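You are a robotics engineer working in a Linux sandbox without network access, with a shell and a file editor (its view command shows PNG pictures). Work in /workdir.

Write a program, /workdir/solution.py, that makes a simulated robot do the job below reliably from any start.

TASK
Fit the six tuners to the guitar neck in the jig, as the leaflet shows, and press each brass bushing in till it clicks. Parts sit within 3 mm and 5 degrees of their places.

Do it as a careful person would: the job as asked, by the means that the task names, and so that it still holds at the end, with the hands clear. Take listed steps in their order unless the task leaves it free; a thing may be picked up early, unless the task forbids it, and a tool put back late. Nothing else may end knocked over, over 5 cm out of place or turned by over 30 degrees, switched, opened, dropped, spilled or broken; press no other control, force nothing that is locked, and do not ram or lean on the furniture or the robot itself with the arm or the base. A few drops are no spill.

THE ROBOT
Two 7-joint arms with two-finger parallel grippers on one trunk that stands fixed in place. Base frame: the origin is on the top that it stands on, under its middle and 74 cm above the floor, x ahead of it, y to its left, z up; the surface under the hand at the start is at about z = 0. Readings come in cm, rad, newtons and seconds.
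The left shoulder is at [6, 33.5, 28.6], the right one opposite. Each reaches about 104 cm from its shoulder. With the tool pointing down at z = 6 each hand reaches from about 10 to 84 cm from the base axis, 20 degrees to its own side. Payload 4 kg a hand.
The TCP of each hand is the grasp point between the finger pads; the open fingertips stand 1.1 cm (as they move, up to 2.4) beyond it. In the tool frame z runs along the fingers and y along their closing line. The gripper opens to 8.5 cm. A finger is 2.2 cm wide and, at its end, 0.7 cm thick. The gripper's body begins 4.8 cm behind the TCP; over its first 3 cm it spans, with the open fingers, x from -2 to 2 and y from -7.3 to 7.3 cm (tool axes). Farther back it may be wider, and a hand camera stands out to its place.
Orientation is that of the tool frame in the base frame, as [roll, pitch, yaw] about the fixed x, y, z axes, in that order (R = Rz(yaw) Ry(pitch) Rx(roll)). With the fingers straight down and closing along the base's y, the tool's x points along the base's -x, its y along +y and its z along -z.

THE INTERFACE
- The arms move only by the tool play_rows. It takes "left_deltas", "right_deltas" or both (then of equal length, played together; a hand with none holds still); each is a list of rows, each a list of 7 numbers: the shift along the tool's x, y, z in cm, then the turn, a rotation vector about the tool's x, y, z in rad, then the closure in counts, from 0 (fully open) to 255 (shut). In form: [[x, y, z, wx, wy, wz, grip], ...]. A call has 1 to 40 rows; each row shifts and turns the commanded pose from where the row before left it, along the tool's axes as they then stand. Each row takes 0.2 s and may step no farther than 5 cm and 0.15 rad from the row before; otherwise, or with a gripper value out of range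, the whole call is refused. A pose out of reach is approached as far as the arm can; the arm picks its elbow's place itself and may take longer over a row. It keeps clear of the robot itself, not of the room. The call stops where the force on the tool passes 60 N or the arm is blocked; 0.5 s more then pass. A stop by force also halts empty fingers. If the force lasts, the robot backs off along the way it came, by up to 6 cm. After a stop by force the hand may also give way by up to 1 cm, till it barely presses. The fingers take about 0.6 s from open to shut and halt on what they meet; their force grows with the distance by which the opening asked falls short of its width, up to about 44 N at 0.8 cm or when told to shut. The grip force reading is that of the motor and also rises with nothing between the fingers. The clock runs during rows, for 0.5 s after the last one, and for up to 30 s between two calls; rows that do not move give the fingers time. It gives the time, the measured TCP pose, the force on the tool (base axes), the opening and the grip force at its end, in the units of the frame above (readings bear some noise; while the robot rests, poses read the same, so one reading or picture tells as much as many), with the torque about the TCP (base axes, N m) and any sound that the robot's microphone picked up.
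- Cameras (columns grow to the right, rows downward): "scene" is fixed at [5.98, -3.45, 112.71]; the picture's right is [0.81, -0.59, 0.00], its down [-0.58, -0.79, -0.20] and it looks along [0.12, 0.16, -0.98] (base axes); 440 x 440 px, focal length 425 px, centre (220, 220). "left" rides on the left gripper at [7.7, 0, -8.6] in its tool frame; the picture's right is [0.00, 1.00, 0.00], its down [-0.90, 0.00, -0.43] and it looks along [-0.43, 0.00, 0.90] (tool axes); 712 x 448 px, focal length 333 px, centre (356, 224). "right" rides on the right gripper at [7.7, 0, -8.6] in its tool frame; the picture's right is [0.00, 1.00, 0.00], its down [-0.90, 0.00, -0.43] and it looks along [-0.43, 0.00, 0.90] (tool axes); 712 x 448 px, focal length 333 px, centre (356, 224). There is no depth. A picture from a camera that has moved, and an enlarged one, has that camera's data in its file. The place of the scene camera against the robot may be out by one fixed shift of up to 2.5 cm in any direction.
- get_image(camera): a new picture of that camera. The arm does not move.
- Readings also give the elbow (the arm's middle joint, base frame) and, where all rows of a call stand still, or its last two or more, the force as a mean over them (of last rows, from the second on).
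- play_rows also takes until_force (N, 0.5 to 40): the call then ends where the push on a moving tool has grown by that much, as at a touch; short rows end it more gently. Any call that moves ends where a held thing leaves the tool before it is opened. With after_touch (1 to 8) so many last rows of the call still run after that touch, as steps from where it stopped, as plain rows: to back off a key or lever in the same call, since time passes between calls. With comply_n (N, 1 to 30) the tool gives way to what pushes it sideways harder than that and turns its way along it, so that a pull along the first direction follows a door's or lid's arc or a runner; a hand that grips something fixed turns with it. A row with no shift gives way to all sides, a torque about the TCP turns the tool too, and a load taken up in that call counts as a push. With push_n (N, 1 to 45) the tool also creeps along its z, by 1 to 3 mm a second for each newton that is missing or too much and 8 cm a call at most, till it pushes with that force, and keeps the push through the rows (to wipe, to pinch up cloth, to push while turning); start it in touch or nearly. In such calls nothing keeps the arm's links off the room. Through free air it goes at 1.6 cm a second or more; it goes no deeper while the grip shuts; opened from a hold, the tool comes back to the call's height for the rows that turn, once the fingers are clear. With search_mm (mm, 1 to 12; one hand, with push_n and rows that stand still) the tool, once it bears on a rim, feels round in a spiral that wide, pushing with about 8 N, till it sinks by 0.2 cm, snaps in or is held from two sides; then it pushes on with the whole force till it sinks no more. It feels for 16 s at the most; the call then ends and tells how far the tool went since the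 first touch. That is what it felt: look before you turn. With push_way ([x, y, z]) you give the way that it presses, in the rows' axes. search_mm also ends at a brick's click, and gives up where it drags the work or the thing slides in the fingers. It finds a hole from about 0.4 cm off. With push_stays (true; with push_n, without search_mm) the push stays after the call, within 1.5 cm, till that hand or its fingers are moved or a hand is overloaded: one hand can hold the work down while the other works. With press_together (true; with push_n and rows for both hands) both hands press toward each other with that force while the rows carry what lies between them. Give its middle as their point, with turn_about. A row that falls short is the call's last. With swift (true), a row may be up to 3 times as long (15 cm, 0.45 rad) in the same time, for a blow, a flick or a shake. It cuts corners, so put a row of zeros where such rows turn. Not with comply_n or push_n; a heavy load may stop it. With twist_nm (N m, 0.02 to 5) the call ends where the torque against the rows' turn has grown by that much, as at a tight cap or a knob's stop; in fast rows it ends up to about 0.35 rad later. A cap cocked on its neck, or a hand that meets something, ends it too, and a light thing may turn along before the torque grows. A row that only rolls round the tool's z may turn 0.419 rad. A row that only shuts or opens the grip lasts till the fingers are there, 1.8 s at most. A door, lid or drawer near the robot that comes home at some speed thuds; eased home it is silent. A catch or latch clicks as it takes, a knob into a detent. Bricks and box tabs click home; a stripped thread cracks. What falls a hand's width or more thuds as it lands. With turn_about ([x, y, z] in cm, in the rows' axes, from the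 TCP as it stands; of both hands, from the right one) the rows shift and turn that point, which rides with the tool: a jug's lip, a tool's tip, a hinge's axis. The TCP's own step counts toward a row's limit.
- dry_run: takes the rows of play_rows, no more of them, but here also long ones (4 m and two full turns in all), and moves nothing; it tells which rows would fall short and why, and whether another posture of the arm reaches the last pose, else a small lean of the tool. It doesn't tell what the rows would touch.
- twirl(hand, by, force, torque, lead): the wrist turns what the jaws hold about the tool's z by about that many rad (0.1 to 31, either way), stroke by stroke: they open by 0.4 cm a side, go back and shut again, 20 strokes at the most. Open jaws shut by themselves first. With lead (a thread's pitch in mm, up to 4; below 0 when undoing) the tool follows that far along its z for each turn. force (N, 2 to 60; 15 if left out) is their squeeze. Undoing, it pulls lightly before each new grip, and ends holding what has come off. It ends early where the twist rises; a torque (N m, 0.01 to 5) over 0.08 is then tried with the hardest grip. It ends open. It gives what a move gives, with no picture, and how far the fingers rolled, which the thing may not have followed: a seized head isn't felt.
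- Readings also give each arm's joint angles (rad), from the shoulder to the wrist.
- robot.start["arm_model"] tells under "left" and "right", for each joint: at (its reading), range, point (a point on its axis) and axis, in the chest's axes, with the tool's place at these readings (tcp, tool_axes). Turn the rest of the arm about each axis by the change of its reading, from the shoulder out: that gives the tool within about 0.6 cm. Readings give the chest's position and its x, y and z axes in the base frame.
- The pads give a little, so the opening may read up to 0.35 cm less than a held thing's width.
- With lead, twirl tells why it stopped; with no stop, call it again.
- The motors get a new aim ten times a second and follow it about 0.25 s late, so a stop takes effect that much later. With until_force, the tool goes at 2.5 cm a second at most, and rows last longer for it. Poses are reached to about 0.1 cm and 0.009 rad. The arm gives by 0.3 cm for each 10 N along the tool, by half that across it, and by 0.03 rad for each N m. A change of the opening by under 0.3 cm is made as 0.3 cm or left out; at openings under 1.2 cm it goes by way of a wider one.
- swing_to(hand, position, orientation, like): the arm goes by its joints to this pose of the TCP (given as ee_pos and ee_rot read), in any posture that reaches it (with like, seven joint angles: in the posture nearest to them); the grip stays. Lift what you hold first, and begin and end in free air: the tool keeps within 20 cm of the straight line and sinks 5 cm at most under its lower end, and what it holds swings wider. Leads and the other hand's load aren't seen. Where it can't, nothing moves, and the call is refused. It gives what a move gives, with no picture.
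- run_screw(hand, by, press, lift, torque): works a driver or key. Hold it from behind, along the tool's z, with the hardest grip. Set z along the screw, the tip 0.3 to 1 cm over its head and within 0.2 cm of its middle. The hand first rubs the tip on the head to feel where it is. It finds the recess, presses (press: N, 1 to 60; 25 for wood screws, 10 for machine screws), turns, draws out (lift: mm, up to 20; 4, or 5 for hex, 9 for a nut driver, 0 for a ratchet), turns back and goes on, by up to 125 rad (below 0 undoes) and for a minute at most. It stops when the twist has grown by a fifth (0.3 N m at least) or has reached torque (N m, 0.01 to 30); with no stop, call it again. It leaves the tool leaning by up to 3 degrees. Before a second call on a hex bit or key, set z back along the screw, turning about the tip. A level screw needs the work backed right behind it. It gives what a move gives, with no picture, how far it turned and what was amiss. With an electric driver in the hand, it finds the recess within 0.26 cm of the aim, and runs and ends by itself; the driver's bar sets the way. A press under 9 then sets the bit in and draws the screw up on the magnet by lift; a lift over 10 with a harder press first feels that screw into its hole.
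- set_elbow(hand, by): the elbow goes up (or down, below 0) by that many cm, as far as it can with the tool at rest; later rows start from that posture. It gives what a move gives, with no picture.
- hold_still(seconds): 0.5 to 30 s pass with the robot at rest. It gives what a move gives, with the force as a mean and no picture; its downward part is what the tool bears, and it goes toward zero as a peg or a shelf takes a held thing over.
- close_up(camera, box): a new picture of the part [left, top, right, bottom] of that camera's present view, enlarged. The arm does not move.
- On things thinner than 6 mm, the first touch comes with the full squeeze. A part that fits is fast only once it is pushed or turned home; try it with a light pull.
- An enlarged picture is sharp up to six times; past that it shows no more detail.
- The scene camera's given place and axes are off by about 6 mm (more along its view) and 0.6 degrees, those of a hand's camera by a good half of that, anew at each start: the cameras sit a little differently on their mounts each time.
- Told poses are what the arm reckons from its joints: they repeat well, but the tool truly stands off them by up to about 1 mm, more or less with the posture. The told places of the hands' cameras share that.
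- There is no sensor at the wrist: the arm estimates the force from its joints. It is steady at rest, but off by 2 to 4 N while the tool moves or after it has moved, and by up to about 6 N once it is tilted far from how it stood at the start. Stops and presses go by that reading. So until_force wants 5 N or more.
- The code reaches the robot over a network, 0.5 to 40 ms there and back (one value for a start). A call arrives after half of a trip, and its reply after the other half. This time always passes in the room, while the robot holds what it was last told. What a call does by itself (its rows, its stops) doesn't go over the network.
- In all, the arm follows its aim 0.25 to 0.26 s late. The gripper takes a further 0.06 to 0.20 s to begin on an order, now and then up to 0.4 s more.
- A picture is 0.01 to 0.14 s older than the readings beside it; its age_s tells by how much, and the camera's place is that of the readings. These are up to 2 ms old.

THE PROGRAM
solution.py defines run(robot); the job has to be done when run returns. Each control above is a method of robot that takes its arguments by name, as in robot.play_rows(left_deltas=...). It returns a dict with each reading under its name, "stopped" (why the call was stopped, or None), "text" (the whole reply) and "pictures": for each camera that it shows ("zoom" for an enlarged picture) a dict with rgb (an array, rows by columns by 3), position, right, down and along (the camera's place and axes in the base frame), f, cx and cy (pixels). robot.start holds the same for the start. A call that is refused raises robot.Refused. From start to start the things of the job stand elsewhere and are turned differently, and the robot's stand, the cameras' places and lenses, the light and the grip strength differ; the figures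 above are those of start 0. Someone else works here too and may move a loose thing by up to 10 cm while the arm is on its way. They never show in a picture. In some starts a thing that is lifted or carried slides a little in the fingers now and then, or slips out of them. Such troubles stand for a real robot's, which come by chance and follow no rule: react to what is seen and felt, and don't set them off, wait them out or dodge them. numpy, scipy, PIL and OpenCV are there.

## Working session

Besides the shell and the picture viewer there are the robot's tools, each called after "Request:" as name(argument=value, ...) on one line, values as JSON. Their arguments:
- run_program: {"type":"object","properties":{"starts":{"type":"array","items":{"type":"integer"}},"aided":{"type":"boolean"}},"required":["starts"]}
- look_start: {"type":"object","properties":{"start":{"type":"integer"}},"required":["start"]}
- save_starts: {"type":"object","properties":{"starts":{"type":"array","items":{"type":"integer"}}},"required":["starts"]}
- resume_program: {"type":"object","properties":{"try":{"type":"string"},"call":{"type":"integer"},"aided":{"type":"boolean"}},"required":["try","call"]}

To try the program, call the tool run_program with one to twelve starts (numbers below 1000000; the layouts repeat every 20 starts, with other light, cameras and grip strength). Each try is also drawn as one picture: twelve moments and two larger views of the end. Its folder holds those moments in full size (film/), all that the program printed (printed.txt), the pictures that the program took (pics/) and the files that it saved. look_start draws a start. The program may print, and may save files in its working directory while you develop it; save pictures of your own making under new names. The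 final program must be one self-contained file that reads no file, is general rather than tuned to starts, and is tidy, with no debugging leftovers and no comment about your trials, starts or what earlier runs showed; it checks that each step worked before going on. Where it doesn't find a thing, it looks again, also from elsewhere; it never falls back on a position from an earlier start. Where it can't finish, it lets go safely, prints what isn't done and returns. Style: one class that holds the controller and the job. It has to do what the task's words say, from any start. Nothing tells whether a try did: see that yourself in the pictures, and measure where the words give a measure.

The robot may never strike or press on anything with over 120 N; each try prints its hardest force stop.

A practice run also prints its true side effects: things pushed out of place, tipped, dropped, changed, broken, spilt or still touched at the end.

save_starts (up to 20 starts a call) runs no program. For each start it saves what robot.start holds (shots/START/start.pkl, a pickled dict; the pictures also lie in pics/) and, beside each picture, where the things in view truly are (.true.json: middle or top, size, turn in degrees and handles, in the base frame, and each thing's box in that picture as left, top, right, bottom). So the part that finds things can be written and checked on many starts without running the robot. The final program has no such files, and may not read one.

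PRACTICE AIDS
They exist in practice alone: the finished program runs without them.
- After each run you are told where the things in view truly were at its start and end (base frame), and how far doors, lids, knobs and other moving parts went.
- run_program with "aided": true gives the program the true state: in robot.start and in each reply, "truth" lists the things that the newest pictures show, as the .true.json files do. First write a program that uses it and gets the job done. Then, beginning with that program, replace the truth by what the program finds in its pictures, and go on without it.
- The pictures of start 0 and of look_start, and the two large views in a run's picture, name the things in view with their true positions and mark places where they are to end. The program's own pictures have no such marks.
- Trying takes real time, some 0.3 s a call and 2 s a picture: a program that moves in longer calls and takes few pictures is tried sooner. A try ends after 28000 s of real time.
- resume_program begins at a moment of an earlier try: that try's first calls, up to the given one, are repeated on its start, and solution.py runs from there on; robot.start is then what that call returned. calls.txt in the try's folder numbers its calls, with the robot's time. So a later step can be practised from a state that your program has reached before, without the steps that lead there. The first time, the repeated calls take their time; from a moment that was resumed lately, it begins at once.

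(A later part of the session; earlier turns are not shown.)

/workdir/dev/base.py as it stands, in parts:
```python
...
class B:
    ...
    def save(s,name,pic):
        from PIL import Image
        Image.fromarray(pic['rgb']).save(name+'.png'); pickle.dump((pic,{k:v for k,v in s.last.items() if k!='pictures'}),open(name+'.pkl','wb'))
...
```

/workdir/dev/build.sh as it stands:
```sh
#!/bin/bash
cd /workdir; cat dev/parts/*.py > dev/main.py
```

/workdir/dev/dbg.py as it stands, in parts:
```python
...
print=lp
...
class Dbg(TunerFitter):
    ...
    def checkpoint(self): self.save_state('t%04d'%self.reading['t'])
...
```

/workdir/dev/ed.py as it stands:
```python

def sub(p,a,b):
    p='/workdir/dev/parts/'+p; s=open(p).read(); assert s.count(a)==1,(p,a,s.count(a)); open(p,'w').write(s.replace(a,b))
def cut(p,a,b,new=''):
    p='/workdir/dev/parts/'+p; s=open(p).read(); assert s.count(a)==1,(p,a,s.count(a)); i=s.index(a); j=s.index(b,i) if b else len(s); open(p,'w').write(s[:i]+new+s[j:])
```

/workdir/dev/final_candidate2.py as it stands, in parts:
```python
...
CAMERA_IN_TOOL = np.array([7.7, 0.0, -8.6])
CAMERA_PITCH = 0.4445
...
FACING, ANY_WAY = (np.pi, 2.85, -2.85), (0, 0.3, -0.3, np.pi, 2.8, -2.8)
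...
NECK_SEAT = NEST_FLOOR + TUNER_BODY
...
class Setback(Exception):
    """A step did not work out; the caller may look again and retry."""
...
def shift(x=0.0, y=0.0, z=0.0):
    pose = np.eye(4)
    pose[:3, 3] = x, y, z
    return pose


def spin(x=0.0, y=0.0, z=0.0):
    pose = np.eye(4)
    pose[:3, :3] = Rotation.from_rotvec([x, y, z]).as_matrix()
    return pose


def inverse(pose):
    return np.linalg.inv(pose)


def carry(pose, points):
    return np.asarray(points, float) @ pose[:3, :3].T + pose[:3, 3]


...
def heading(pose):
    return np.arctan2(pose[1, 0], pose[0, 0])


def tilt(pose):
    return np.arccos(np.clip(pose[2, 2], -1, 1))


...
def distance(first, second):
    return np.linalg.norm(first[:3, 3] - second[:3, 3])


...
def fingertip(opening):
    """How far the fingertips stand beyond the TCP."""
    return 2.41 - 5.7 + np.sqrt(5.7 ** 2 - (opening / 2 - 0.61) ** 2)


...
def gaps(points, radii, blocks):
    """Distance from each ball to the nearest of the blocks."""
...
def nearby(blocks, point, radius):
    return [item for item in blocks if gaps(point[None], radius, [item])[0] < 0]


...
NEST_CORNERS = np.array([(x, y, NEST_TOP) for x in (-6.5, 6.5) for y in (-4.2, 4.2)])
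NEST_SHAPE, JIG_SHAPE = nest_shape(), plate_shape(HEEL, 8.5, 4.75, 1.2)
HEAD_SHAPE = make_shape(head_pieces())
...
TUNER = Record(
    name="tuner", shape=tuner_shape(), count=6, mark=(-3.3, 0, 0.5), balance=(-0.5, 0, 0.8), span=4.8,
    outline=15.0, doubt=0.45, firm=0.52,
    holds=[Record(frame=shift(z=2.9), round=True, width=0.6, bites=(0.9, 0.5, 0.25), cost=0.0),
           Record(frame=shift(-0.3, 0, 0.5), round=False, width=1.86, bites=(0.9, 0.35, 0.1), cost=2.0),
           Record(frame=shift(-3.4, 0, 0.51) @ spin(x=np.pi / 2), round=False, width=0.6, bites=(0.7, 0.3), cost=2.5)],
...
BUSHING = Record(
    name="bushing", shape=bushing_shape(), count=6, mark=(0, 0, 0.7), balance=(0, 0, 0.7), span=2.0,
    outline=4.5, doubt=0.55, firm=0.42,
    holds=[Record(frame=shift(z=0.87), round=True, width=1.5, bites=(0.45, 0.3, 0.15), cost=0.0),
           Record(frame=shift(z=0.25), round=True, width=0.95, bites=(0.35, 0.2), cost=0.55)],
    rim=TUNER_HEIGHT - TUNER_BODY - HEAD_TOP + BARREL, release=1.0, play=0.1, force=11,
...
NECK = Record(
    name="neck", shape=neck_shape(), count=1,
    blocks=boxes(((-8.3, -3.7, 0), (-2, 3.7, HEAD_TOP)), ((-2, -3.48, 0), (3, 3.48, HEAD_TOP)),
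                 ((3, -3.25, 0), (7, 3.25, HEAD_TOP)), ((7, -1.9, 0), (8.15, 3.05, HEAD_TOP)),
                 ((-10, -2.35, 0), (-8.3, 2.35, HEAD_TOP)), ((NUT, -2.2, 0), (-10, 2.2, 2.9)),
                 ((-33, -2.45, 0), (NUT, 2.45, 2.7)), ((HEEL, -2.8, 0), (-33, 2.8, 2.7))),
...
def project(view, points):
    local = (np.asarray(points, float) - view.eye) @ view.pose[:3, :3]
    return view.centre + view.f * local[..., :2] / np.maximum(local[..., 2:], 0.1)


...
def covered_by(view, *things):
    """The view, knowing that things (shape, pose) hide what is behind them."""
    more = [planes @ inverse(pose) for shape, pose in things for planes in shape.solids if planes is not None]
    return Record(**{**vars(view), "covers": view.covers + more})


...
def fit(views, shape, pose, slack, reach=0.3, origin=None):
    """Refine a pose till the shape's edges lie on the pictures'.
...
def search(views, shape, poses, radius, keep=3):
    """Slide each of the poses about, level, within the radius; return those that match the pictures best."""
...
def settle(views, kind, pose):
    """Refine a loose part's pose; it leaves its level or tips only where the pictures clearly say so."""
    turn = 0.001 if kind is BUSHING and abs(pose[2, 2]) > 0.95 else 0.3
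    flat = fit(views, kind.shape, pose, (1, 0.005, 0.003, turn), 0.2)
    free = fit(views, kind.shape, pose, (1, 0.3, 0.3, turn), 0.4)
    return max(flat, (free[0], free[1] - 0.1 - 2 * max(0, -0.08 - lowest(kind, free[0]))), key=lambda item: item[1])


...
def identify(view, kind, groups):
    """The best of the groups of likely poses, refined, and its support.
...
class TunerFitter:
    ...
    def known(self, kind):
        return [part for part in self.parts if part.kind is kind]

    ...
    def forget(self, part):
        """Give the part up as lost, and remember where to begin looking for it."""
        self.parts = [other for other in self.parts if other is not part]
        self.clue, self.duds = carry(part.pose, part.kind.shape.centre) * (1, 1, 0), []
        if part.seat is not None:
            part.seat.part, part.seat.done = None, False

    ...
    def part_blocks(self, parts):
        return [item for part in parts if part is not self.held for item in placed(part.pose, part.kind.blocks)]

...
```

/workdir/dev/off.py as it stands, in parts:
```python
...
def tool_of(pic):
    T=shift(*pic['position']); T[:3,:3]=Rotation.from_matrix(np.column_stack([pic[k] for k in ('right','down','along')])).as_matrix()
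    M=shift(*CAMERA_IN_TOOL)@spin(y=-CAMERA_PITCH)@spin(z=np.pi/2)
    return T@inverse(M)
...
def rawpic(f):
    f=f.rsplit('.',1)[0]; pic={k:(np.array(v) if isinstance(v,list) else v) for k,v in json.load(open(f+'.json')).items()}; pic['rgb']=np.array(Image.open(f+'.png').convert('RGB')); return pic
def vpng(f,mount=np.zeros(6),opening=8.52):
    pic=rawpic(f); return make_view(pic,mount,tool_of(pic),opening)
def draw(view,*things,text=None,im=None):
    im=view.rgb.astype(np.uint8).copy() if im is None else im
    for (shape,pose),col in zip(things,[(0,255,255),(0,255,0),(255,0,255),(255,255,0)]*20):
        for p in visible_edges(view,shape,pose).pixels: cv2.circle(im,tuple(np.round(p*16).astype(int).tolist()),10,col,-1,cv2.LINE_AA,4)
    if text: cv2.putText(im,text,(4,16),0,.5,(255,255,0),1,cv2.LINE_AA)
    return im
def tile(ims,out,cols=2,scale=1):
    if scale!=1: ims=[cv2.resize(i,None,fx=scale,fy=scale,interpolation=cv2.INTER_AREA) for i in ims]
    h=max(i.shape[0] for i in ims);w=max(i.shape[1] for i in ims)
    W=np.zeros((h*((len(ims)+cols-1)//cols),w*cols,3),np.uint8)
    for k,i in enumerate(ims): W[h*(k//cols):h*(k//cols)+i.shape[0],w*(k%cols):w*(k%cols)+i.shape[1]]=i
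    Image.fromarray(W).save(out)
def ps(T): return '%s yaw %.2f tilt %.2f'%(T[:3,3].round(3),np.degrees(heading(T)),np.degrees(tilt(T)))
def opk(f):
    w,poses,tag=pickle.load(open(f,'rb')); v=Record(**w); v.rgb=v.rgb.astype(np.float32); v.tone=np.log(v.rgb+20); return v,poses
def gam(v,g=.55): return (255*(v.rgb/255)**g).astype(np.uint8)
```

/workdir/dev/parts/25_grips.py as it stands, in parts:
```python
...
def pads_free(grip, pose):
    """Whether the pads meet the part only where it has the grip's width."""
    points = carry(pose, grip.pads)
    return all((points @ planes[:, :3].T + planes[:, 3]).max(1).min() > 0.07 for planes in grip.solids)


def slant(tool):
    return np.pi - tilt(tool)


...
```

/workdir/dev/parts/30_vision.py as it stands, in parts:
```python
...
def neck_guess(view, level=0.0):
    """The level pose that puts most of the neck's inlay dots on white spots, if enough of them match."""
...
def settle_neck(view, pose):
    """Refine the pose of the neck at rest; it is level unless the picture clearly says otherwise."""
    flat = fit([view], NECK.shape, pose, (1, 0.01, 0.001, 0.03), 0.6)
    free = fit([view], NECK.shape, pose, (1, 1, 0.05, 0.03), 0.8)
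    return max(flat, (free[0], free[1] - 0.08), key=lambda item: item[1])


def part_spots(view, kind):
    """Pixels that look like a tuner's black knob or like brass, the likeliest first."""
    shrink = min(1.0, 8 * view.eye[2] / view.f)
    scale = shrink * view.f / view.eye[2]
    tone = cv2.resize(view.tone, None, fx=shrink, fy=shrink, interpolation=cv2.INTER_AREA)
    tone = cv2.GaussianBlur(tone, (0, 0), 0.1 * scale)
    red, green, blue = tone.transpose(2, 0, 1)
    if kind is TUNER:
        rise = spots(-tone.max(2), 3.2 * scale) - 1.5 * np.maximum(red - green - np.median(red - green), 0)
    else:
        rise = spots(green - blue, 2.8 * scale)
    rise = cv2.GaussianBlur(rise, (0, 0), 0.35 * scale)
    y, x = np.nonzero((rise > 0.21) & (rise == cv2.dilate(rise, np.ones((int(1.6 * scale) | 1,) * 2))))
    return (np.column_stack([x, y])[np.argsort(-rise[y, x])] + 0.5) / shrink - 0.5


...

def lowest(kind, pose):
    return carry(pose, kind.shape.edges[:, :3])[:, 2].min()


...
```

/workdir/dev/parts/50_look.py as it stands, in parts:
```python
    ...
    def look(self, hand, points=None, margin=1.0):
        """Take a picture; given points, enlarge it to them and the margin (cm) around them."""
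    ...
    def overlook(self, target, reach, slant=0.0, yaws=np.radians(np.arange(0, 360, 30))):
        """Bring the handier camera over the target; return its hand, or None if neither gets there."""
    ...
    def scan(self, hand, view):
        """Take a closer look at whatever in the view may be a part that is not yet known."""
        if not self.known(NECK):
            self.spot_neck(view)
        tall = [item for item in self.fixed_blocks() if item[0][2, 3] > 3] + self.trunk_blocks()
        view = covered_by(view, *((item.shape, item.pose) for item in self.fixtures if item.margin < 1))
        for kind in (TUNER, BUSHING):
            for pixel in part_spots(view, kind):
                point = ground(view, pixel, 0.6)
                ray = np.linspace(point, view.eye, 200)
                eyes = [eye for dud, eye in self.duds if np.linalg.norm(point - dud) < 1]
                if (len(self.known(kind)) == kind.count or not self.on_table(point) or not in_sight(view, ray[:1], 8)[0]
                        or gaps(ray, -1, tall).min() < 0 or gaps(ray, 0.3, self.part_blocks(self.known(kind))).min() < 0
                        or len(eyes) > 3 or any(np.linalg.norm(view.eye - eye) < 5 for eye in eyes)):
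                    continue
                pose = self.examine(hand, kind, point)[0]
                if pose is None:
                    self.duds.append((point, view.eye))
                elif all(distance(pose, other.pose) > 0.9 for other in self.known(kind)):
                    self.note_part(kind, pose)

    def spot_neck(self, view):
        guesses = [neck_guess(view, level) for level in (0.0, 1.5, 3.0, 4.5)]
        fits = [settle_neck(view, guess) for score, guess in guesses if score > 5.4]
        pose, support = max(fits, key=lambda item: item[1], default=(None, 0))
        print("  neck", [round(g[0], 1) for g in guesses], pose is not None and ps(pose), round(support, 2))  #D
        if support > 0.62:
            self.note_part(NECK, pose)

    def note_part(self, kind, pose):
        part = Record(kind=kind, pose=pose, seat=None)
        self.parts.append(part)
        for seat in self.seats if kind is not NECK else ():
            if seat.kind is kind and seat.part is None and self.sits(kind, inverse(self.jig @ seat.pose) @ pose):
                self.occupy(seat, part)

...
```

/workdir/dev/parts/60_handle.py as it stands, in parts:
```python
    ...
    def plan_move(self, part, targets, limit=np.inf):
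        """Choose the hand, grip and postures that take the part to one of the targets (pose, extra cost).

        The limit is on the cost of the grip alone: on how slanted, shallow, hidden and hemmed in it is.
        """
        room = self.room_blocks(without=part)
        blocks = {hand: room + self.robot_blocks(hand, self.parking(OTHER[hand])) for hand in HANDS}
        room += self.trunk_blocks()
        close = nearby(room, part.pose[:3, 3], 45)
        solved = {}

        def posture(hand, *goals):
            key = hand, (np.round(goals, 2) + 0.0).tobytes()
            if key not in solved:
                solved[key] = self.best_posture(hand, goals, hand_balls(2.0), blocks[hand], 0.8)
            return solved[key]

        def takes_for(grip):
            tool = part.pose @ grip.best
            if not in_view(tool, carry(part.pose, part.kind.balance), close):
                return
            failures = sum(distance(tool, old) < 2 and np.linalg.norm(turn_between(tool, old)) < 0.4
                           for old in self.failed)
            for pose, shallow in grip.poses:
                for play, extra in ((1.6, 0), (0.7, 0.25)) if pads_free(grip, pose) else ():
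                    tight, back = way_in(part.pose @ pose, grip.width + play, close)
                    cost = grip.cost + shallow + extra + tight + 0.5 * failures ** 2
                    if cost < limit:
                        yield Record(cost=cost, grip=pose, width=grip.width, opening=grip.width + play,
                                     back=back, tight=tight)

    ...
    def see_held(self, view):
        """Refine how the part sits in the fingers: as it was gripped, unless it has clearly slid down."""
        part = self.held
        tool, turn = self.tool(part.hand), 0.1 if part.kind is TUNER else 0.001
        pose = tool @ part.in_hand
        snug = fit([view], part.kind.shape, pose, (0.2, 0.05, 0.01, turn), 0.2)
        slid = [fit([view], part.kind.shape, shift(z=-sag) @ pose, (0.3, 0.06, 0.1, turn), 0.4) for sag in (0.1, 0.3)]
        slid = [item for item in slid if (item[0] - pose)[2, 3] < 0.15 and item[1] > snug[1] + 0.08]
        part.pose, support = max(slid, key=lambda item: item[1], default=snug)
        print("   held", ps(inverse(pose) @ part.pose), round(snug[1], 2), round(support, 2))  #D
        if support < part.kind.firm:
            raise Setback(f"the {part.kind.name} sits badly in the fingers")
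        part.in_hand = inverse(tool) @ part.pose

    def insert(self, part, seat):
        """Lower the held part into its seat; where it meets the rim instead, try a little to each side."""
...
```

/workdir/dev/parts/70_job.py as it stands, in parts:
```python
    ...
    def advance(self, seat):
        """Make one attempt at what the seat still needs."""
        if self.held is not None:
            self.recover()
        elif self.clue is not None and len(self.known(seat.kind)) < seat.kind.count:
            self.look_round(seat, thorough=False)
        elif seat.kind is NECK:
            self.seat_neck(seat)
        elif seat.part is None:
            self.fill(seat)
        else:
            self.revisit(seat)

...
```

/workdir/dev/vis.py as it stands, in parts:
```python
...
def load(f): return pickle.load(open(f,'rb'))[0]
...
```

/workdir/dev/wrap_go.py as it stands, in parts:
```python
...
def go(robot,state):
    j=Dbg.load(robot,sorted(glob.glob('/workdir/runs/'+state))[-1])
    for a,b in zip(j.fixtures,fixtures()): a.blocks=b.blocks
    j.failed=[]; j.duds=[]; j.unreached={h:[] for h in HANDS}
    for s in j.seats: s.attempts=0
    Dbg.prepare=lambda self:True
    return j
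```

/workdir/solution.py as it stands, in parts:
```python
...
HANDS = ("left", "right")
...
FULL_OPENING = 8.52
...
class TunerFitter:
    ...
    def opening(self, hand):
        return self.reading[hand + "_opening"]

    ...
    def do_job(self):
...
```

```bash
cd /workdir
ls runs/051_start112/pics/*.png | head -22 | xargs -n1 basename | tr '\n' ' '; cat > /tmp/r.py <<'E'
from off import *
P='/workdir/runs/051_start112/pics/'
zs=sorted(glob.glob(P+'*_zoom.png'))[6:11]
jig=shift(37.2,26)@spin(z=np.pi/2); seen=[]
for f in zs:
    view=vpng(f)
    guesses = [jig, *search([view], NEST_SHAPE, [jig], 3.0)]
    pose, support = max((fit([view], NEST_SHAPE, g, (1, 1, 0.03, 0.1), 0.8) for g in guesses),key=lambda i:i[1])
    seen.append((view.told, carry(inverse(view.pose) @ pose, NEST_CORNERS)))
def misfit(values):
    corners = carry(shift(*values[6:8]) @ spin(z=values[8]), NEST_CORNERS)
    mount = shift(*values[:3]) @ spin(*values[3:6])
    errors = [(carry(told @ mount, points) - corners) / (0.03, 0.03, 0.06) for told, points in seen]
    return np.r_[np.ravel(errors), values[:3] / 0.3, values[3:6] / 0.006]
best = least_squares(misfit, np.r_[np.zeros(6), jig[:2, 3], heading(jig)], loss="soft_l1").x
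print(best); np.save('/workdir/keep/s112/right.npy',best)
M=best[:6]; jig=shift(*best[6:8])@spin(z=best[8])
start=rawpic(P+'000_right.png')
far,near=vpng(P+'441_zoom.png',M,3.1),vpng(P+'444_zoom.png',M,3.1)
p,s=identify(far,BUSHING,[[shift(20.8,-6.1,0)]]); print('far',ps(p),s)
p,s=settle([far,near],BUSHING,p); print('near',ps(p),s)
T=tool_of(rawpic(P+'444_zoom.png'))@shift(z=2.5); inh=inverse(T)@p; print('in hand',inh[:3,3])
ims=[]
for n in ('450','453','475'):
    v=vpng(P+n+'_zoom.png',M,1.5); T=tool_of(rawpic(P+n+'_zoom.png')); pose=T@inh
    snug = fit([v], BUSHING.shape, pose, (0.2, 0.05, 0.01, .001), 0.2)
    slid = [fit([v], BUSHING.shape, shift(z=-sag) @ pose, (0.3, 0.06, 0.1, .001), 0.4) for sag in (0.1, 0.3)]
    for q,s in [snug]+slid: print(n,(inverse(T)@q)[:3,3]-inh[:3,3],'tilt %.1f'%np.degrees(tilt(q)),round(s,2))
    pv=shift(*carry(pose,(0,0,.87)))
    alt=[(a,)+fit([v],BUSHING.shape,pv@spin(*a*T[:3,1])@inverse(pv)@pose,(0.2,0.1,0.1,0.1),0.3) for a in np.arange(-1.5,1.6,.3)]
    print('   ',[(round(a,1),round(np.degrees(tilt(q))),round(s,2)) for a,q,s in alt])
    ok=[i for i in slid if (i[0]-pose)[2,3]<.15 and i[1]>snug[1]+.08]; ch=max(ok,key=lambda i:i[1],default=snug)
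    inh=inverse(T)@ch[0]
    base=jig@shift(z=NECK_SEAT)
    h,s=fit([covered_by(v,(BUSHING.shape,ch[0]))],HEAD_SHAPE,base,(0.15, 0.03, 0.003, 0.008), 0.3); print('  head',ps(h),round(s,2))
    c=project(v,carry(T,(0,0,2.4))).astype(int)
    k=3; w=Record(**vars(v)); w.f=v.f*k; w.centre=(v.centre+.5)*k-.5; w.size=v.size*k
    im=draw(w,(BUSHING.shape,ch[0]),(HEAD_SHAPE,h),(BUSHING.shape,max(alt,key=lambda i:i[2])[1]),(TUNER.shape,h@shift(0,-2.02,-1.1)@spin(z=np.pi/2)),im=cv2.resize(gam(v,.6),None,fx=k,fy=k,interpolation=cv2.INTER_CUBIC))
    ims.append(np.pad(im,((240,240),(240,240),(0,0)))[c[1]*3:c[1]*3+420,c[0]*3+30:c[0]*3+450])
tile(ims,'/tmp/z.png',3)
E
dev/pd /tmp/r.py
```

```text
000_left.png 000_right.png 000_scene.png 003_left.png 004_zoom.png 012_zoom.png 016_zoom.png 019_zoom.png 023_zoom.png 026_zoom.png 037_zoom.png 041_zoom.png 044_zoom.png 048_zoom.png 051_zoom.png 054_right.png 055_zoom.png 056_zoom.png 057_zoom.png 059_zoom.png 060_zoom.png 062_zoom.png [ 0.281 -0.126 -0.411 -0.006  0.002  0.006 37.179 26.     1.571]
far [20.795 -6.074  0.   ] yaw -0.00 tilt 0.02 0.8759682317839559
near [20.786 -6.074  0.001] yaw -0.00 tilt 0.04 0.8563403548261054
in hand [ 0.039 -0.022  2.9  ]
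450 [0.024 0.054 0.024] tilt 0.4 0.75
450 [-0.078  0.033  0.141] tilt 1.7 0.81
450 [-0.193  0.025  0.299] tilt 1.9 0.82
    [(np.float64(-1.5), 79, 0.47), (np.float64(-1.2), 68, 0.54), (np.float64(-0.9), 45, 0.41), (np.float64(-0.6), 32, 0.49), (np.float64(-0.3), 5, 0.65), (np.float64(0.0), 2, 0.79), (np.float64(0.3), 1, 0.76), (np.float64(0.6), 43, 0.54), (np.float64(0.9), 53, 0.46), (np.float64(1.2), 74, 0.51), (np.float64(1.5), 83, 0.43)]
  head [37.247 26.159  3.063] yaw 90.06 tilt 0.16 0.67
453 [-0.03  -0.007  0.033] tilt 0.4 0.76
453 [-0.106 -0.027  0.13 ] tilt 1.2 0.8
453 [-0.221 -0.035  0.291] tilt 1.3 0.81
    [(np.float64(-1.5), 79, 0.51), (np.float64(-1.2), 68, 0.54), (np.float64(-0.9), 52, 0.47), (np.float64(-0.6), 34, 0.46), (np.float64(-0.3), 2, 0.78), (np.float64(0.0), 1, 0.8), (np.float64(0.3), 13, 0.57), (np.float64(0.6), 44, 0.5), (np.float64(0.9), 52, 0.5), (np.float64(1.2), 74, 0.51), (np.float64(1.5), 84, 0.41)]
  head [37.24  26.164  3.082] yaw 90.04 tilt 0.12 0.66
475 [0.081 0.05  0.008] tilt 0.5 0.43
475 [0.096 0.227 0.084] tilt 10.2 0.55
475 [-0.05   0.215  0.286] tilt 5.1 0.43
    [(np.float64(-1.5), 86, 0.42), (np.float64(-1.2), 63, 0.41), (np.float64(-0.9), 51, 0.46), (np.float64(-0.6), 33, 0.46), (np.float64(-0.3), 19, 0.43), (np.float64(0.0), 9, 0.54), (np.float64(0.3), 23, 0.48), (np.float64(0.6), 41, 0.68), (np.float64(0.9), 49, 0.83), (np.float64(1.2), 52, 0.76), (np.float64(1.5), 81, 0.52)]
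  head [37.22  25.992  3.07 ] yaw 90.07 tilt 0.11 0.67
```

View /tmp/z.png

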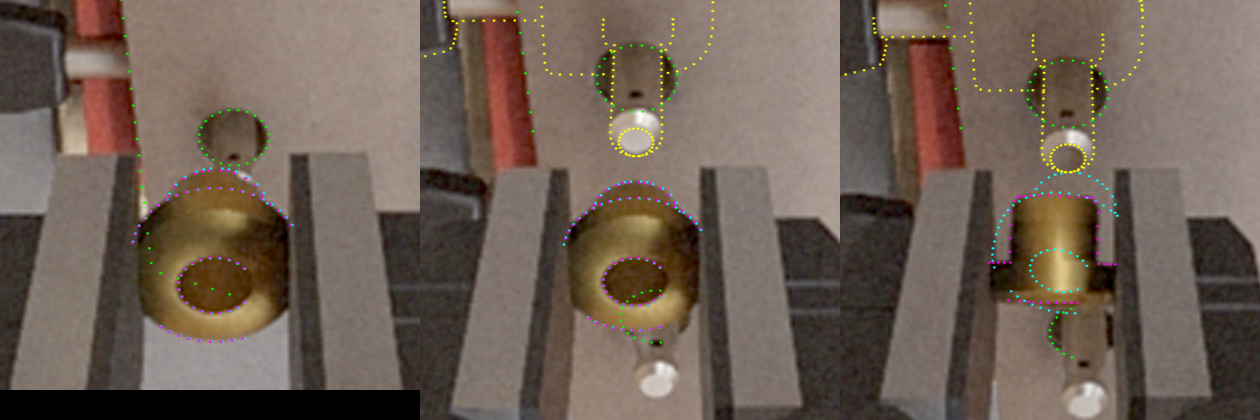

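```bash
cd /workdir && cat > /tmp/st.py <<'E'
import glob,re,collections
cnt=collections.Counter()
for f in sorted(glob.glob('/workdir/runs/04[1-7]_*/log.txt')+glob.glob('/workdir/runs/03[3-9]_*/log.txt')):
    kind=None; seq=[]
    def flush():
        n=sum(l.startswith('   down') for l in seq)
        if n: cnt[kind,min(n,7)]+=1
        if kind=='bushing' and n>1:
            print('==',f.split('/')[-2]); print(''.join(l[:100].rstrip()+'\n' for l in seq[:9]),end='')
    for l in open(f):
        if l.startswith('plan'): flush(); kind=l.split()[1]; seq=[]
        elif l.startswith(('   down','   held','   lies','Setback')): seq.append(l)
    flush()
print(sorted(cnt.items(),key=str))
E
python3 /tmp/st.py | tail -90
```

```text
   held [-0.05  0.01 -0.01] y-0.0 t0.2 0.78 0.78
   down (0, 0, 0) True [-0.07 -0.02  1.81] y150.1 t0.1
   down (0, 0, 0) True [0.05 0.   2.09] y150.1 t0.1
   down (1, 0, 0) True [ 0.09 -0.    1.91] y150.1 t0.1
   down (-1, 0, 0) False [-0.05  0.01  1.06] y150.1 t0.1
   lies [ 0.01  0.09 -0.01] y0.2 t0.1 0.55
== 044_start15
   held [-0.09 -0.01  0.01] y0.0 t0.3 0.8 0.8
   held [ 0.01 -0.03  0.01] y-0.0 t0.2 0.75 0.75
   down (0, 0, 0) True [0.   0.04 1.98] y0.0 t0.1
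   down (0, 0, 0) False [-0.02 -0.05  1.05] y0.0 t0.1
   lies [-0.15 -0.03  0.01] y0.0 t1.1 0.67
== 044_start15
   held [-0.04  0.03 -0.  ] y-0.0 t0.2 0.8 0.8
   held [ 0.04 -0.02 -0.01] y-0.0 t0.2 0.81 0.81
   down (0, 0, 0) True [0.06 0.07 1.92] y-29.7 t0.1
   down (0, 0, 0) False [-0.09 -0.09  1.04] y-29.7 t0.2
   lies [-0.08  0.02 -0.  ] y0.3 t0.8 0.71
== 044_start19
   held [ 0.17 -0.03  0.04] y-0.0 t0.3 0.67 0.67
   held [-0.02  0.05  0.03] y-0.0 t0.1 0.75 0.75
   down (0, 0, 0) True [ 0.04 -0.04  1.71] y-60.0 t0.1
   down (0, 0, 0) True [-0.06  0.02  1.97] y-60.0 t0.1
   down (1, 0, 0) False [ 0.   -0.09  0.97] y-60.0 t0.1
   lies [ 0.01 -0.06 -0.  ] y-0.0 t0.7 0.61
== 044_start9
   held [ 0.03  0.   -0.03] y0.0 t0.2 0.92 0.92
   held [-0.02  0.03 -0.02] y-0.0 t0.1 0.91 0.91
   down (0, 0, 0) True [ 0.06 -0.06  1.96] y0.0 t0.1
   down (0, 0, 0) False [-0.06  0.07  0.95] y0.0 t0.1
   lies [-0.11  0.05  0.01] y-0.2 t1.2 0.61
== 044_start9
   held [-0.09  0.01  0.01] y-0.0 t0.2 0.73 0.73
   held [ 0.03 -0.02  0.01] y-0.0 t0.3 0.74 0.74
   down (0, 0, 0) True [-0.02 -0.02  1.88] y0.1 t0.1
   down (0, 0, 0) True [-0.02 -0.02  1.84] y0.1 t0.1
   down (1, 0, 0) False [-0.07  0.01  1.  ] y0.1 t0.1
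   lies [-0.13 -0.03  0.  ] y0.2 t0.4 0.6
== 047_start51
   held [-0.05  0.02  0.  ] y-0.0 t0.3 0.84 0.84
   held [ 0.03  0.03 -0.  ] y-0.0 t0.3 0.83 0.83
   down (0, 0, 0) True [-0.03 -0.05  1.91] y0.5 t0.2
   down (0, 0, 0) False [0.   0.05 0.99] y0.5 t0.3
   lies [ 0.03 -0.02  0.29] y0.2 t0.0 0.64
== 047_start51
   held [-0.09 -0.02 -0.02] y-0.0 t0.2 0.78 0.78
   held [-0.    0.01 -0.01] y0.0 t0.1 0.71 0.71
   down (0, 0, 0) True [ 0.02 -0.09  1.89] y0.2 t0.1
   down (0, 0, 0) False [-0.    0.07  1.05] y0.2 t0.1
   lies [-0.1   0.04  0.  ] y-0.1 t0.9 0.64
== 047_start52
   held [-0.03 -0.03 -0.01] y0.0 t0.3 0.85 0.85
   held [ 0.03 -0.02 -0.01] y0.0 t0.3 0.76 0.76
   down (0, 0, 0) True [0.03 0.02 1.9 ] y-30.3 t0.3
   down (0, 0, 0) False [-0.1  -0.02  1.04] y-30.3 t0.0
   lies [-0.1  0.  -0. ] y0.1 t1.3 0.63
== 047_start52
   held [-0.06  0.   -0.02] y-0.0 t0.1 0.83 0.83
   held [-0.05 -0.04 -0.03] y-0.0 t0.1 0.74 0.74
   down (0, 0, 0) True [-0.01  0.05  1.85] y-60.0 t0.2
   down (0, 0, 0) True [0.05 0.01 1.93] y-60.0 t0.2
   down (1, 0, 0) False [-0.07  0.05  0.98] y-60.0 t0.3
   lies [-0.04  0.01 -0.01] y-0.1 t2.0 0.72
== 047_start60
   held [-0.18 -0.15 -0.32] y0.0 t0.6 0.67 0.81
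   held [ 0.02 -0.04 -0.01] y-0.0 t0.0 0.81 0.81
   down (0, 0, 0) True [ 0.01 -0.05  1.64] y14.7 t0.1
   down (0, 0, 0) True [0.03 0.02 1.93] y14.7 t0.1
   down (1, 0, 0) False [-0.08 -0.03  1.04] y14.7 t0.2
   lies [-0.04 -0.06 -0.  ] y-0.2 t1.8 0.63
== 047_start60
   held [-0.01 -0.07 -0.03] y0.0 t0.1 0.68 0.68
   held [-0.05  0.02 -0.03] y-0.0 t0.0 0.73 0.73
   down (0, 0, 0) True [-0.04  0.    1.92] y-120.4 t0.1
   down (0, 0, 0) True [-0.04  0.03  1.92] y-120.4 t0.1
   down (1, 0, 0) False [0.05 0.08 0.97] y-120.4 t0.1
   lies [-0.05  0.11 -0.  ] y-0.0 t1.9 0.61
== 047_start60
   held [-0.16 -0.01  0.04] y0.0 t0.3 0.72 0.72
   held [-0.    0.01  0.05] y-0.0 t0.1 0.64 0.64
   down (0, 0, 0) True [-0.01 -0.02  1.72] y0.2 t0.3
   down (0, 0, 0) False [-0.07  0.05  1.03] y0.1 t0.3
   lies [-0.11  0.04  0.  ] y-0.1 t0.6 0.62
== 047_start61
   held [-0.02  0.    0.  ] y-0.0 t0.3 0.82 0.82
   held [-0.01 -0.01  0.  ] y-0.0 t0.2 0.81 0.81
   down (0, 0, 0) True [-0.05  0.    1.91] y179.9 t0.2
   down (0, 0, 0) False [ 0.02 -0.    1.01] y179.9 t0.2
   lies [ 0.02 -0.01 -0.  ] y0.3 t1.2 0.6
[(('bushing', 1), 186), (('bushing', 2), 45), (('bushing', 3), 16), (('bushing', 4), 7), (('bushing', 7), 1), (('neck', 1), 44), (('neck', 6), 5), (('tuner', 1), 213), (('tuner', 2), 39), (('tuner', 3), 5), (('tuner', 4), 8), (('tuner', 7), 5)]
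```

```bash
cd /workdir && cp -r dev/parts dev/parts_old7 && cat > /tmp/e2.py <<'E'
from ed import *
# 1 pitch check
sub('60_handle.py','''        if support < part.kind.firm:
''','''        if support < part.kind.firm or part.kind is BUSHING and pivoted(view, pose, tool) > support + 0.12:
''')
sub('30_vision.py','''def lowest(kind, pose):''','''def pivoted(view, pose, tool):
    """How well the picture bears out that a held bushing has swung far round between the pads."""
    pivot = shift(*carry(pose, BUSHING.balance))
    swung = [pivot @ spin(*angle * tool[:3, 1]) @ inverse(pivot) @ pose for angle in (-1.3, -0.95, -0.6, 0.6, 0.95, 1.3)]
    fits = [fit([view], BUSHING.shape, guess, (0.2, 0.1, 0.1, 0.1)) for guess in swung]
    return max(support * (found[:3, 2] @ pose[:3, 2] < 0.94) for found, support in fits)


def lowest(kind, pose):''')
sub('30_vision.py','''    swung = [pivot @ spin(*angle * tool[:3, 1]) @ inverse(pivot) @ pose for angle in (-1.3, -0.95, -0.6, 0.6, 0.95, 1.3)]
    fits = [fit([view], BUSHING.shape, guess, (0.2, 0.1, 0.1, 0.1)) for guess in swung]
''','''    fits = [fit([view], BUSHING.shape, pivot @ spin(*angle * tool[:3, 1]) @ inverse(pivot) @ pose, (0.2, 0.1, 0.1, 0.1))
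            for angle in (-1.3, -0.95, -0.6, 0.6, 0.95, 1.3)]
''')
# 2 nothing else between the jaws
sub('25_grips.py','''def slant(tool):''','''def grips_alone(tool, width, blocks):
    """Whether the jaws, closing to that width, take in none of the blocks."""
    swept = product(np.linspace(-1.2, 1.2, 6), np.outer((-1, 1), width / 2 + np.array((-0.25, 0.25))).ravel(),
                    fingertip(width) + 0.1 - np.arange(0, 3.1, 0.5))
    return not blocks or gaps(carry(tool, list(swept)), 0, blocks).min() > 0


def slant(tool):''')
sub('60_handle.py','''        solved = {}
''','''        others = self.part_blocks(other for other in self.parts if other is not part and other.kind is not NECK)
        neighbours, solved = nearby(others, part.pose[:3, 3], 7), {}
''')
sub('60_handle.py','''                for play, extra in ((1.6, 0), (0.7, 0.25)) if pads_free(grip, pose) else ():
''','''                usable = pads_free(grip, pose) and grips_alone(part.pose @ pose, grip.width, neighbours)
                for play, extra in ((1.6, 0), (0.7, 0.25)) if usable else ():
''')
# 3 neck check
cut('50_look.py','''    def spot_neck(self, view):''','''    def note_part(''')
sub('50_look.py','''        if not self.known(NECK):
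            self.spot_neck(view)
''','''        if not self.known(NECK) and (pose := spot_neck(view)) is not None:
            self.note_part(NECK, pose)
''')
sub('30_vision.py','''def part_spots(view, kind):''','''def spot_neck(view):
    """How the neck lies, or None if the view does not show it clearly."""
    guesses = [neck_guess(view, level) for level in (0.0, 1.5, 3.0, 4.5)]
    fits = [settle_neck(view, guess) for score, guess in guesses if score > 5.4]
    pose, support = max(fits, key=lambda item: item[1], default=(None, 0))
    print("  neck", [round(g[0], 1) for g in guesses], pose is not None and ps(pose), round(support, 2))  #D
    return pose if support > 0.62 else None


def part_spots(view, kind):''')
s=open('/workdir/dev/parts/65_neck.py').read()
s+='''    def check_neck(self):
        """Make sure that the neck has not been lifted off its posts."""
        neck, = self.known(NECK)
        hand = self.overlook(carry(self.jig, (-20, 0, 0)), 48, yaws=ANY_WAY)
        pose = spot_neck(self.look(hand)) if hand else None
        if pose is not None and distance(pose, neck.pose) > 1.6:
            self.forget(neck)
            raise Setback("the neck has left its posts")

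'''
open('/workdir/dev/parts/65_neck.py','w').write(s)
sub('70_job.py','''        elif self.clue is not None and''','''        elif seat.kind is BUSHING and seat.attempts % 8 == 0:
            self.check_neck()
        elif self.clue is not None and''')
E
dev/pd /tmp/e2.py && sh dev/build.sh && python3 dev/final.py /tmp/cand3.py; cat > /tmp/fp.py <<'E'
from off import *
import multiprocessing as mp, time
def one(f):
    w,poses,tag=pickle.load(open(f,'rb'))
    if tag!='seat' or len(poses)<2 or poses[0][2,3]<2: return None
    v,_=opk(f); pose=poses[1]
    tool=v.told@inverse(shift(*CAMERA_IN_TOOL)@spin(y=-CAMERA_PITCH)@spin(z=np.pi/2))
    s=fit([v],BUSHING.shape,pose,(0.2,0.05,0.01,.001),0.2)[1]; t=time.process_time()
    return round(pivoted(v,pose,tool)-s,2),round(s,2),f[14:],round(time.process_time()-t,2)
fs=[]
for lg in glob.glob('/workdir/runs/04[2-47]_*/log.txt'):
    fs+=[lg[:-7]+'o%03d.pk'%int(l.split()[0]) for l in open(lg) if l.split()[1:2]==['seat']]
r=sorted(filter(None,mp.Pool(4).map(one,[f for f in fs if os.path.exists(f)])),reverse=True)
print(len(r)); print(*r[:6],sep='\n')
M=np.load('/workdir/keep/s112/right.npy')[:6]
v=vpng('/workdir/keep/s112/475_zoom.png',M,1.5); T=tool_of(rawpic('/workdir/keep/s112/475_zoom.png'))
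print('s112',pivoted(v,shift(*carry(T,(.03,.02,2.95))),T))
E
dev/pd /tmp/fp.py; cat dev/wrap_go.py; ls runs/047_start52/*.state | tail -3; sed -n '505,530p' runs/051_start112/calls.txt | tr '\n' ';'
```

```text
1927 lines; longest 120
358
(np.float64(0.14), 0.58, '042_start27/o110.pk', 0.04)
(np.float64(0.13), 0.61, '042_start23/o131.pk', 0.04)
(np.float64(0.1), 0.54, '042_start27/o108.pk', 0.04)
(np.float64(0.04), 0.59, '043_start39/o097.pk', 0.04)
(np.float64(0.02), 0.68, '043_start40/o099.pk', 0.04)
(np.float64(0.01), 0.7, '043_start34/o102.pk', 0.04)
s112 0.7462338609538979
import sys
sys.path.insert(0,'/workdir/dev')
from dbg import *
def go(robot,state):
    j=Dbg.load(robot,sorted(glob.glob('/workdir/runs/'+state))[-1])
    for a,b in zip(j.fixtures,fixtures()): a.blocks=b.blocks
    j.failed=[]; j.duds=[]; j.unreached={h:[] for h in HANDS}
    for s in j.seats: s.attempts=0
    Dbg.prepare=lambda self:True
    return j
runs/047_start52/t0631.state
runs/047_start52/t0694.state
runs/047_start52/t0773.state
505 872.0 s play_rows;506 872.7 s play_rows;507 878.6 s play_rows;508 885.9 s swing_to;509 885.9 s close_up;510 888.2 s play_rows;511 888.9 s play_rows;512 888.9 s close_up;513 890.4 s play_rows;514 892.1 s play_rows;515 893.0 s play_rows;516 894.0 s play_rows;517 894.7 s play_rows;518 895.4 s play_rows;519 897.7 s swing_to;520 899.2 s play_rows;521 899.2 s get_image;522 899.3 s close_up;523 930.3 s play_rows;524 939.7 s swing_to;525 939.7 s close_up;526 941.1 s play_rows;527 941.8 s play_rows;528 948.6 s swing_to;529 950.1 s play_rows;530 950.1 s get_image;
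```

```bash
cd /workdir && cat > /tmp/e3.py <<'E'
from ed import *
sub('30_vision.py','pivot = shift(*carry(pose, BUSHING.balance))','pivot = shift(*(pose @ BUSHING.holds[0].frame)[:3, 3])')
sub('30_vision.py','(-1.3, -0.95, -0.6, 0.6, 0.95, 1.3)','(-1.5, -1.2, -0.9, -0.6, 0.6, 0.9, 1.2, 1.5)')
sub('60_handle.py','> support + 0.12','> support + 0.17')
E
dev/pd /tmp/e3.py && sh dev/build.sh && dev/pd /tmp/fp.py
sed -e 's/\[6:11\]/[1:6]/; s/right.npy/left.npy/' /tmp/r.py | sed '/^M=best/,$d' > /tmp/r2.py && dev/pd /tmp/r2.py && cp runs/051_start112/pics/000_{left,right}.json keep/s112/ && cat > dev/wrap_112.py <<'E'
import sys,json
sys.path.insert(0,'/workdir/dev')
from wrap_go import *
def run(robot):
    j=go(robot,'047_start52/t0773.state')
    for h in HANDS:
        j.mount[h]=np.load('/workdir/keep/s112/%s.npy'%h)[:6]
        j.lens[h].f=json.load(open('/workdir/keep/s112/000_%s.json'%h))['f']
        j.aimed[h]=j.tool(h); j.closure[h]=int(np.clip(round((FULL_OPENING-j.opening(h))*30),0,255))
    j.forget(j.seats[-1].part); j.seats[-1].attempts=2
    j.do_job(); j.checkpoint()
E
cp dev/wrap_112.py solution.py
```

```text
358
(np.float64(0.14), 0.61, '042_start23/o131.pk', 0.06)
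(np.float64(0.12), 0.58, '042_start27/o110.pk', 0.06)
(np.float64(0.11), 0.54, '042_start27/o108.pk', 0.06)
(np.float64(0.06), 0.68, '043_start40/o099.pk', 0.06)
(np.float64(0.04), 0.59, '043_start39/o097.pk', 0.06)
(np.float64(0.03), 0.6, '042_start21/o097.pk', 0.06)
s112 0.8293448266056513
[ 0.008 -0.346  0.108  0.006  0.003 -0.    37.257 26.042  1.572]
```

Request:
resume_program(try="051_start112", call=507)

```text
start 112: the program ran to its end; ended at 1475 s after 287 calls; force stops 0; side effects: none; picture: runs/052_start112/film.png
truly, at the start (base frame, cm): fretted guitar neck middle [48.4, -5.0, 1.4], turned -88.0 degrees; tuner middle [36.6, 35.5, 1.9], turned -90.0 degrees; tuner middle [45.3, 38.5, 1.9], turned -90.0 degrees; tuner middle [58.2, 40.9, 1.9], turned 63.0 degrees; tuner middle [46.5, 46.0, 1.9], turned 34.0 degrees; tuner middle [32.5, 46.5, 1.9], turned 76.0 degrees; tuner middle [56.6, 50.7, 1.9], turned -28.0 degrees; brass bushing middle [58.1, 12.9, 0.6], turned 43.0 degrees; brass bushing middle [19.9, 29.1, 0.6], turned -119.0 degrees; brass bushing middle [20.8, -6.1, 0.6], turned 15.0 degrees; brass bushing middle [16.2, 27.2, 0.6], turned 125.0 degrees; brass bushing middle [22.2, 24.3, 0.6], turned 117.0 degrees; brass bushing middle [20.1, -13.5, 0.6], turned -10.0 degrees; leaflet middle [71.2, 7.9, 13.3], turned -90.0 degrees; nut blanks carton middle [70.2, 47.0, 4.2], turned -93.0 degrees; strap pins carton middle [70.2, -38.0, 21.0], turned -98.0 degrees
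truly, at the end (base frame, cm): fretted guitar neck middle [37.2, 1.3, 4.5], turned -90.0 degrees; tuner middle [33.4, 22.0, 3.9], turned -91.0 degrees; tuner middle [33.6, 26.0, 3.9], turned -91.0 degrees; tuner middle [40.8, 26.0, 3.9], turned 91.0 degrees; tuner middle [41.0, 22.0, 3.9], turned 92.0 degrees; tuner middle [33.8, 30.0, 3.9], turned -91.0 degrees; tuner middle [40.6, 30.0, 3.9], turned 91.0 degrees; brass bushing middle [39.4, 21.9, 4.4], turned 61.0 degrees; brass bushing middle [35.1, 25.9, 4.4], turned -175.0 degrees; brass bushing middle [39.0, 29.9, 4.4], turned -16.0 degrees; brass bushing middle [35.3, 29.9, 4.4], turned 57.0 degrees; brass bushing middle [34.9, 21.9, 4.4], turned 76.0 degrees; brass bushing middle [39.2, 25.9, 4.4], turned 24.0 degrees
Setback: the bushing is not where it was.
The job is done.
```

```bash
cd /workdir && cp dev/final_candidate2.py solution.py; d=$(ls -d runs/* | tail -1); echo $d; cut -c1-150 $d/log.txt | grep -v state | head -70
```

```text
runs/052_start112
  126 examine [39.7  23.44  5.51] y-0.5 t158.6 0.5
  127 examine [39.71 23.67  5.25] y-32.7 t152.1 0.47
  128 examine [39.7  23.62  5.32] y-35.8 t152.7 0.49
the right hand cannot get there
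the left hand cannot get there
  129 examine [41.02 24.05  4.33] y-0.1 t158.2 0.52
  130 examine [39.92 23.56  5.4 ] y-0.7 t155.2 0.44
  131 examine [39.69 23.55  5.44] y-0.3 t156.7 0.54
the right hand cannot get there
the left hand cannot get there
  132 examine [39.61 23.74  5.36] y-0.6 t153.8 0.5
  133 examine [39.71 23.63  5.32] y-34.3 t152.3 0.49
the right hand cannot get there
the left hand cannot get there
  134 examine [42.1  21.78  5.12] y-86.5 t81.0 0.64
plan bushing [42.1  21.78  5.12] y-86.5 t81.0 right 4.59 [0.71 1.68 2.2 ] y67.2 t54.0 tight 0.0 6.0 t 1258
  135 examine [44.75 22.01  0.29] y78.9 t33.0 0.48
Setback: the bushing is not where it was.
     at 1278.8
  136 examine [39.7  23.53  5.54] y-0.5 t156.4 0.56
  neck [np.float64(4.9), np.float64(8.7), np.float64(8.8), np.float64(8.8)] [37.24 25.95  3.09] y90.2 t0.2 0.81
plan bushing [39.7  23.53  5.54] y-0.5 t156.4 left 8.93 [-0.06  0.58 -1.91] y-84.2 t156.0 tight 0.0 6.0 t 1304
  137 examine [39.77 23.47  5.54] y0.4 t156.4 0.61
  138 near [39.77 23.48  5.55] y-0.2 t156.4 0.62
  grip 0.92 [ 0.   -0.03 -0.21] y-0.0 t0.1
  set down [37.11 55.02  1.25] y1.1 t102.2
  139 examine [37.19 53.17  1.1 ] y-0.0 t180.0 0.7
plan bushing [37.19 53.17  1.1 ] y-0.0 t180.0 left 7.66 [ 1.21  0.32 -1.66] y-165.0 t162.0 tight 0.0 6.0 t 1336
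  140 examine [37.19 53.18  1.1 ] y-0.0 t180.0 0.68
  141 near [37.19 53.18  1.1 ] y-0.0 t180.0 0.69
  grip 0.88 [-0.04  0.03  0.04] y0.1 t0.2
  set down [37.12 55.02  0.91] y-37.9 t101.9
  142 examine [37.06 55.64  0.45] y-1.0 t67.0 0.87
plan bushing [37.06 55.64  0.45] y-1.0 t67.0 left 3.02 [0.   1.4  2.37] y90.0 t60.0 tight 0.0 6.0 t 1395
  143 examine [37.09 55.56  0.45] y-0.8 t67.0 0.85
  144 near [37.09 55.57  0.45] y-0.8 t66.9 0.86
  grip 1.39 [ 0.02  0.09 -0.03] y-0.1 t0.0
  set down [37.08 54.98  0.08] y-0.2 t0.4
  145 examine [36.98 54.93 -0.  ] y-0.0 t0.0 0.83
plan bushing [36.98 54.93 -0.  ] y-0.0 t0.0 left 0.4 [ 0.   -0.    2.83] y120.0 t0.0 tight 0.0 6.0 t 1426
  146 examine [37.01 54.96  0.  ] y-0.0 t0.0 0.85
  147 near [37.   54.96  0.  ] y-0.0 t0.0 0.76
  grip 1.5 [ 0.03 -0.    0.01] y-0.1 t0.3
   held [-0.04  0.06 -0.04] y-0.0 t0.1 0.8 0.8
  148 seat [37.28 26.    3.1 ] y90.2 t0.1 | [38.9  30.07 10.76] y-29.8 t0.4 0.83
   held [-0.01 -0.01 -0.03] y-0.0 t0.1 0.82 0.82
  149 seat [37.28 25.96  3.09] y90.2 t0.1 | [39.11 29.99  6.98] y-29.8 t0.3 0.91
   down (0, 0, 0) False [-0.01 -0.04  0.98] y150.0 t0.3
  150 seat [37.28 26.04  3.08] y90.2 t0.2 0.81
  151 confirm [39.12 30.03  3.76] y-179.7 t1.0 0.68
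   lies [-0.03  0.02 -0.01] y0.1 t1.0 0.68
   touch [ 0.02 -0.04 -0.19] y-0.0 t0.2 0.92
   >> play_rows ['heard: snap']
   push 28 [ 0.01 -0.06 -0.05] y-0.1 t0.3 [-5.3, 2.0, 27.3] 1 0.61
The job is done.
```

```bash
cd /workdir; cp dev/wrap_112.py solution.py
```

```text
(no output)
```

Request:
resume_program(try="051_start112", call=523)

```text
start 112: the program ran to its end; ended at 1488 s after 255 calls; force stops 0; side effects: none; picture: runs/053_start112/film.png
truly, at the start (base frame, cm): fretted guitar neck middle [48.4, -5.0, 1.4], turned -88.0 degrees; tuner middle [36.6, 35.5, 1.9], turned -90.0 degrees; tuner middle [45.3, 38.5, 1.9], turned -90.0 degrees; tuner middle [58.2, 40.9, 1.9], turned 63.0 degrees; tuner middle [46.5, 46.0, 1.9], turned 34.0 degrees; tuner middle [32.5, 46.5, 1.9], turned 76.0 degrees; tuner middle [56.6, 50.7, 1.9], turned -28.0 degrees; brass bushing middle [58.1, 12.9, 0.6], turned 43.0 degrees; brass bushing middle [19.9, 29.1, 0.6], turned -119.0 degrees; brass bushing middle [20.8, -6.1, 0.6], turned 15.0 degrees; brass bushing middle [16.2, 27.2, 0.6], turned 125.0 degrees; brass bushing middle [22.2, 24.3, 0.6], turned 117.0 degrees; brass bushing middle [20.1, -13.5, 0.6], turned -10.0 degrees; leaflet middle [71.2, 7.9, 13.3], turned -90.0 degrees; nut blanks carton middle [70.2, 47.0, 4.2], turned -93.0 degrees; strap pins carton middle [70.2, -38.0, 21.0], turned -98.0 degrees
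truly, at the end (base frame, cm): fretted guitar neck middle [37.3, 1.3, 4.5], turned -90.0 degrees; tuner middle [33.5, 22.0, 3.9], turned -90.0 degrees; tuner middle [33.7, 26.0, 3.9], turned -91.0 degrees; tuner middle [40.9, 25.9, 3.9], turned 90.0 degrees; tuner middle [41.1, 21.9, 3.9], turned 90.0 degrees; tuner middle [33.9, 30.0, 3.9], turned -90.0 degrees; tuner middle [40.7, 29.9, 3.9], turned 90.0 degrees; brass bushing middle [39.5, 21.9, 4.4], turned 61.0 degrees; brass bushing middle [35.2, 25.9, 4.4], turned -175.0 degrees; brass bushing middle [39.1, 29.9, 4.4], turned -56.0 degrees; brass bushing middle [35.4, 29.9, 4.4], turned 57.0 degrees; brass bushing middle [35.0, 21.9, 4.4], turned 75.0 degrees; brass bushing middle [39.3, 25.9, 4.4], turned 24.0 degrees
Setback: there is no way to take the bushing.
Setback: the fingers do not get round the bushing.
Setback: the fingers do not get round the bushing.
Setback: the neck has left its posts.
Setback: the bushing is not where it was.
Setback: the bushing is not where it was.
Setback: the bushing lies otherwise than was thought.
Setback: the bushing lies otherwise than was thought.
Setback: the bushing lies otherwise than was thought.
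Setback: the fingers do not get round the bushing.
Setback: the bushing lies otherwise than was thought.
The job is done.
```

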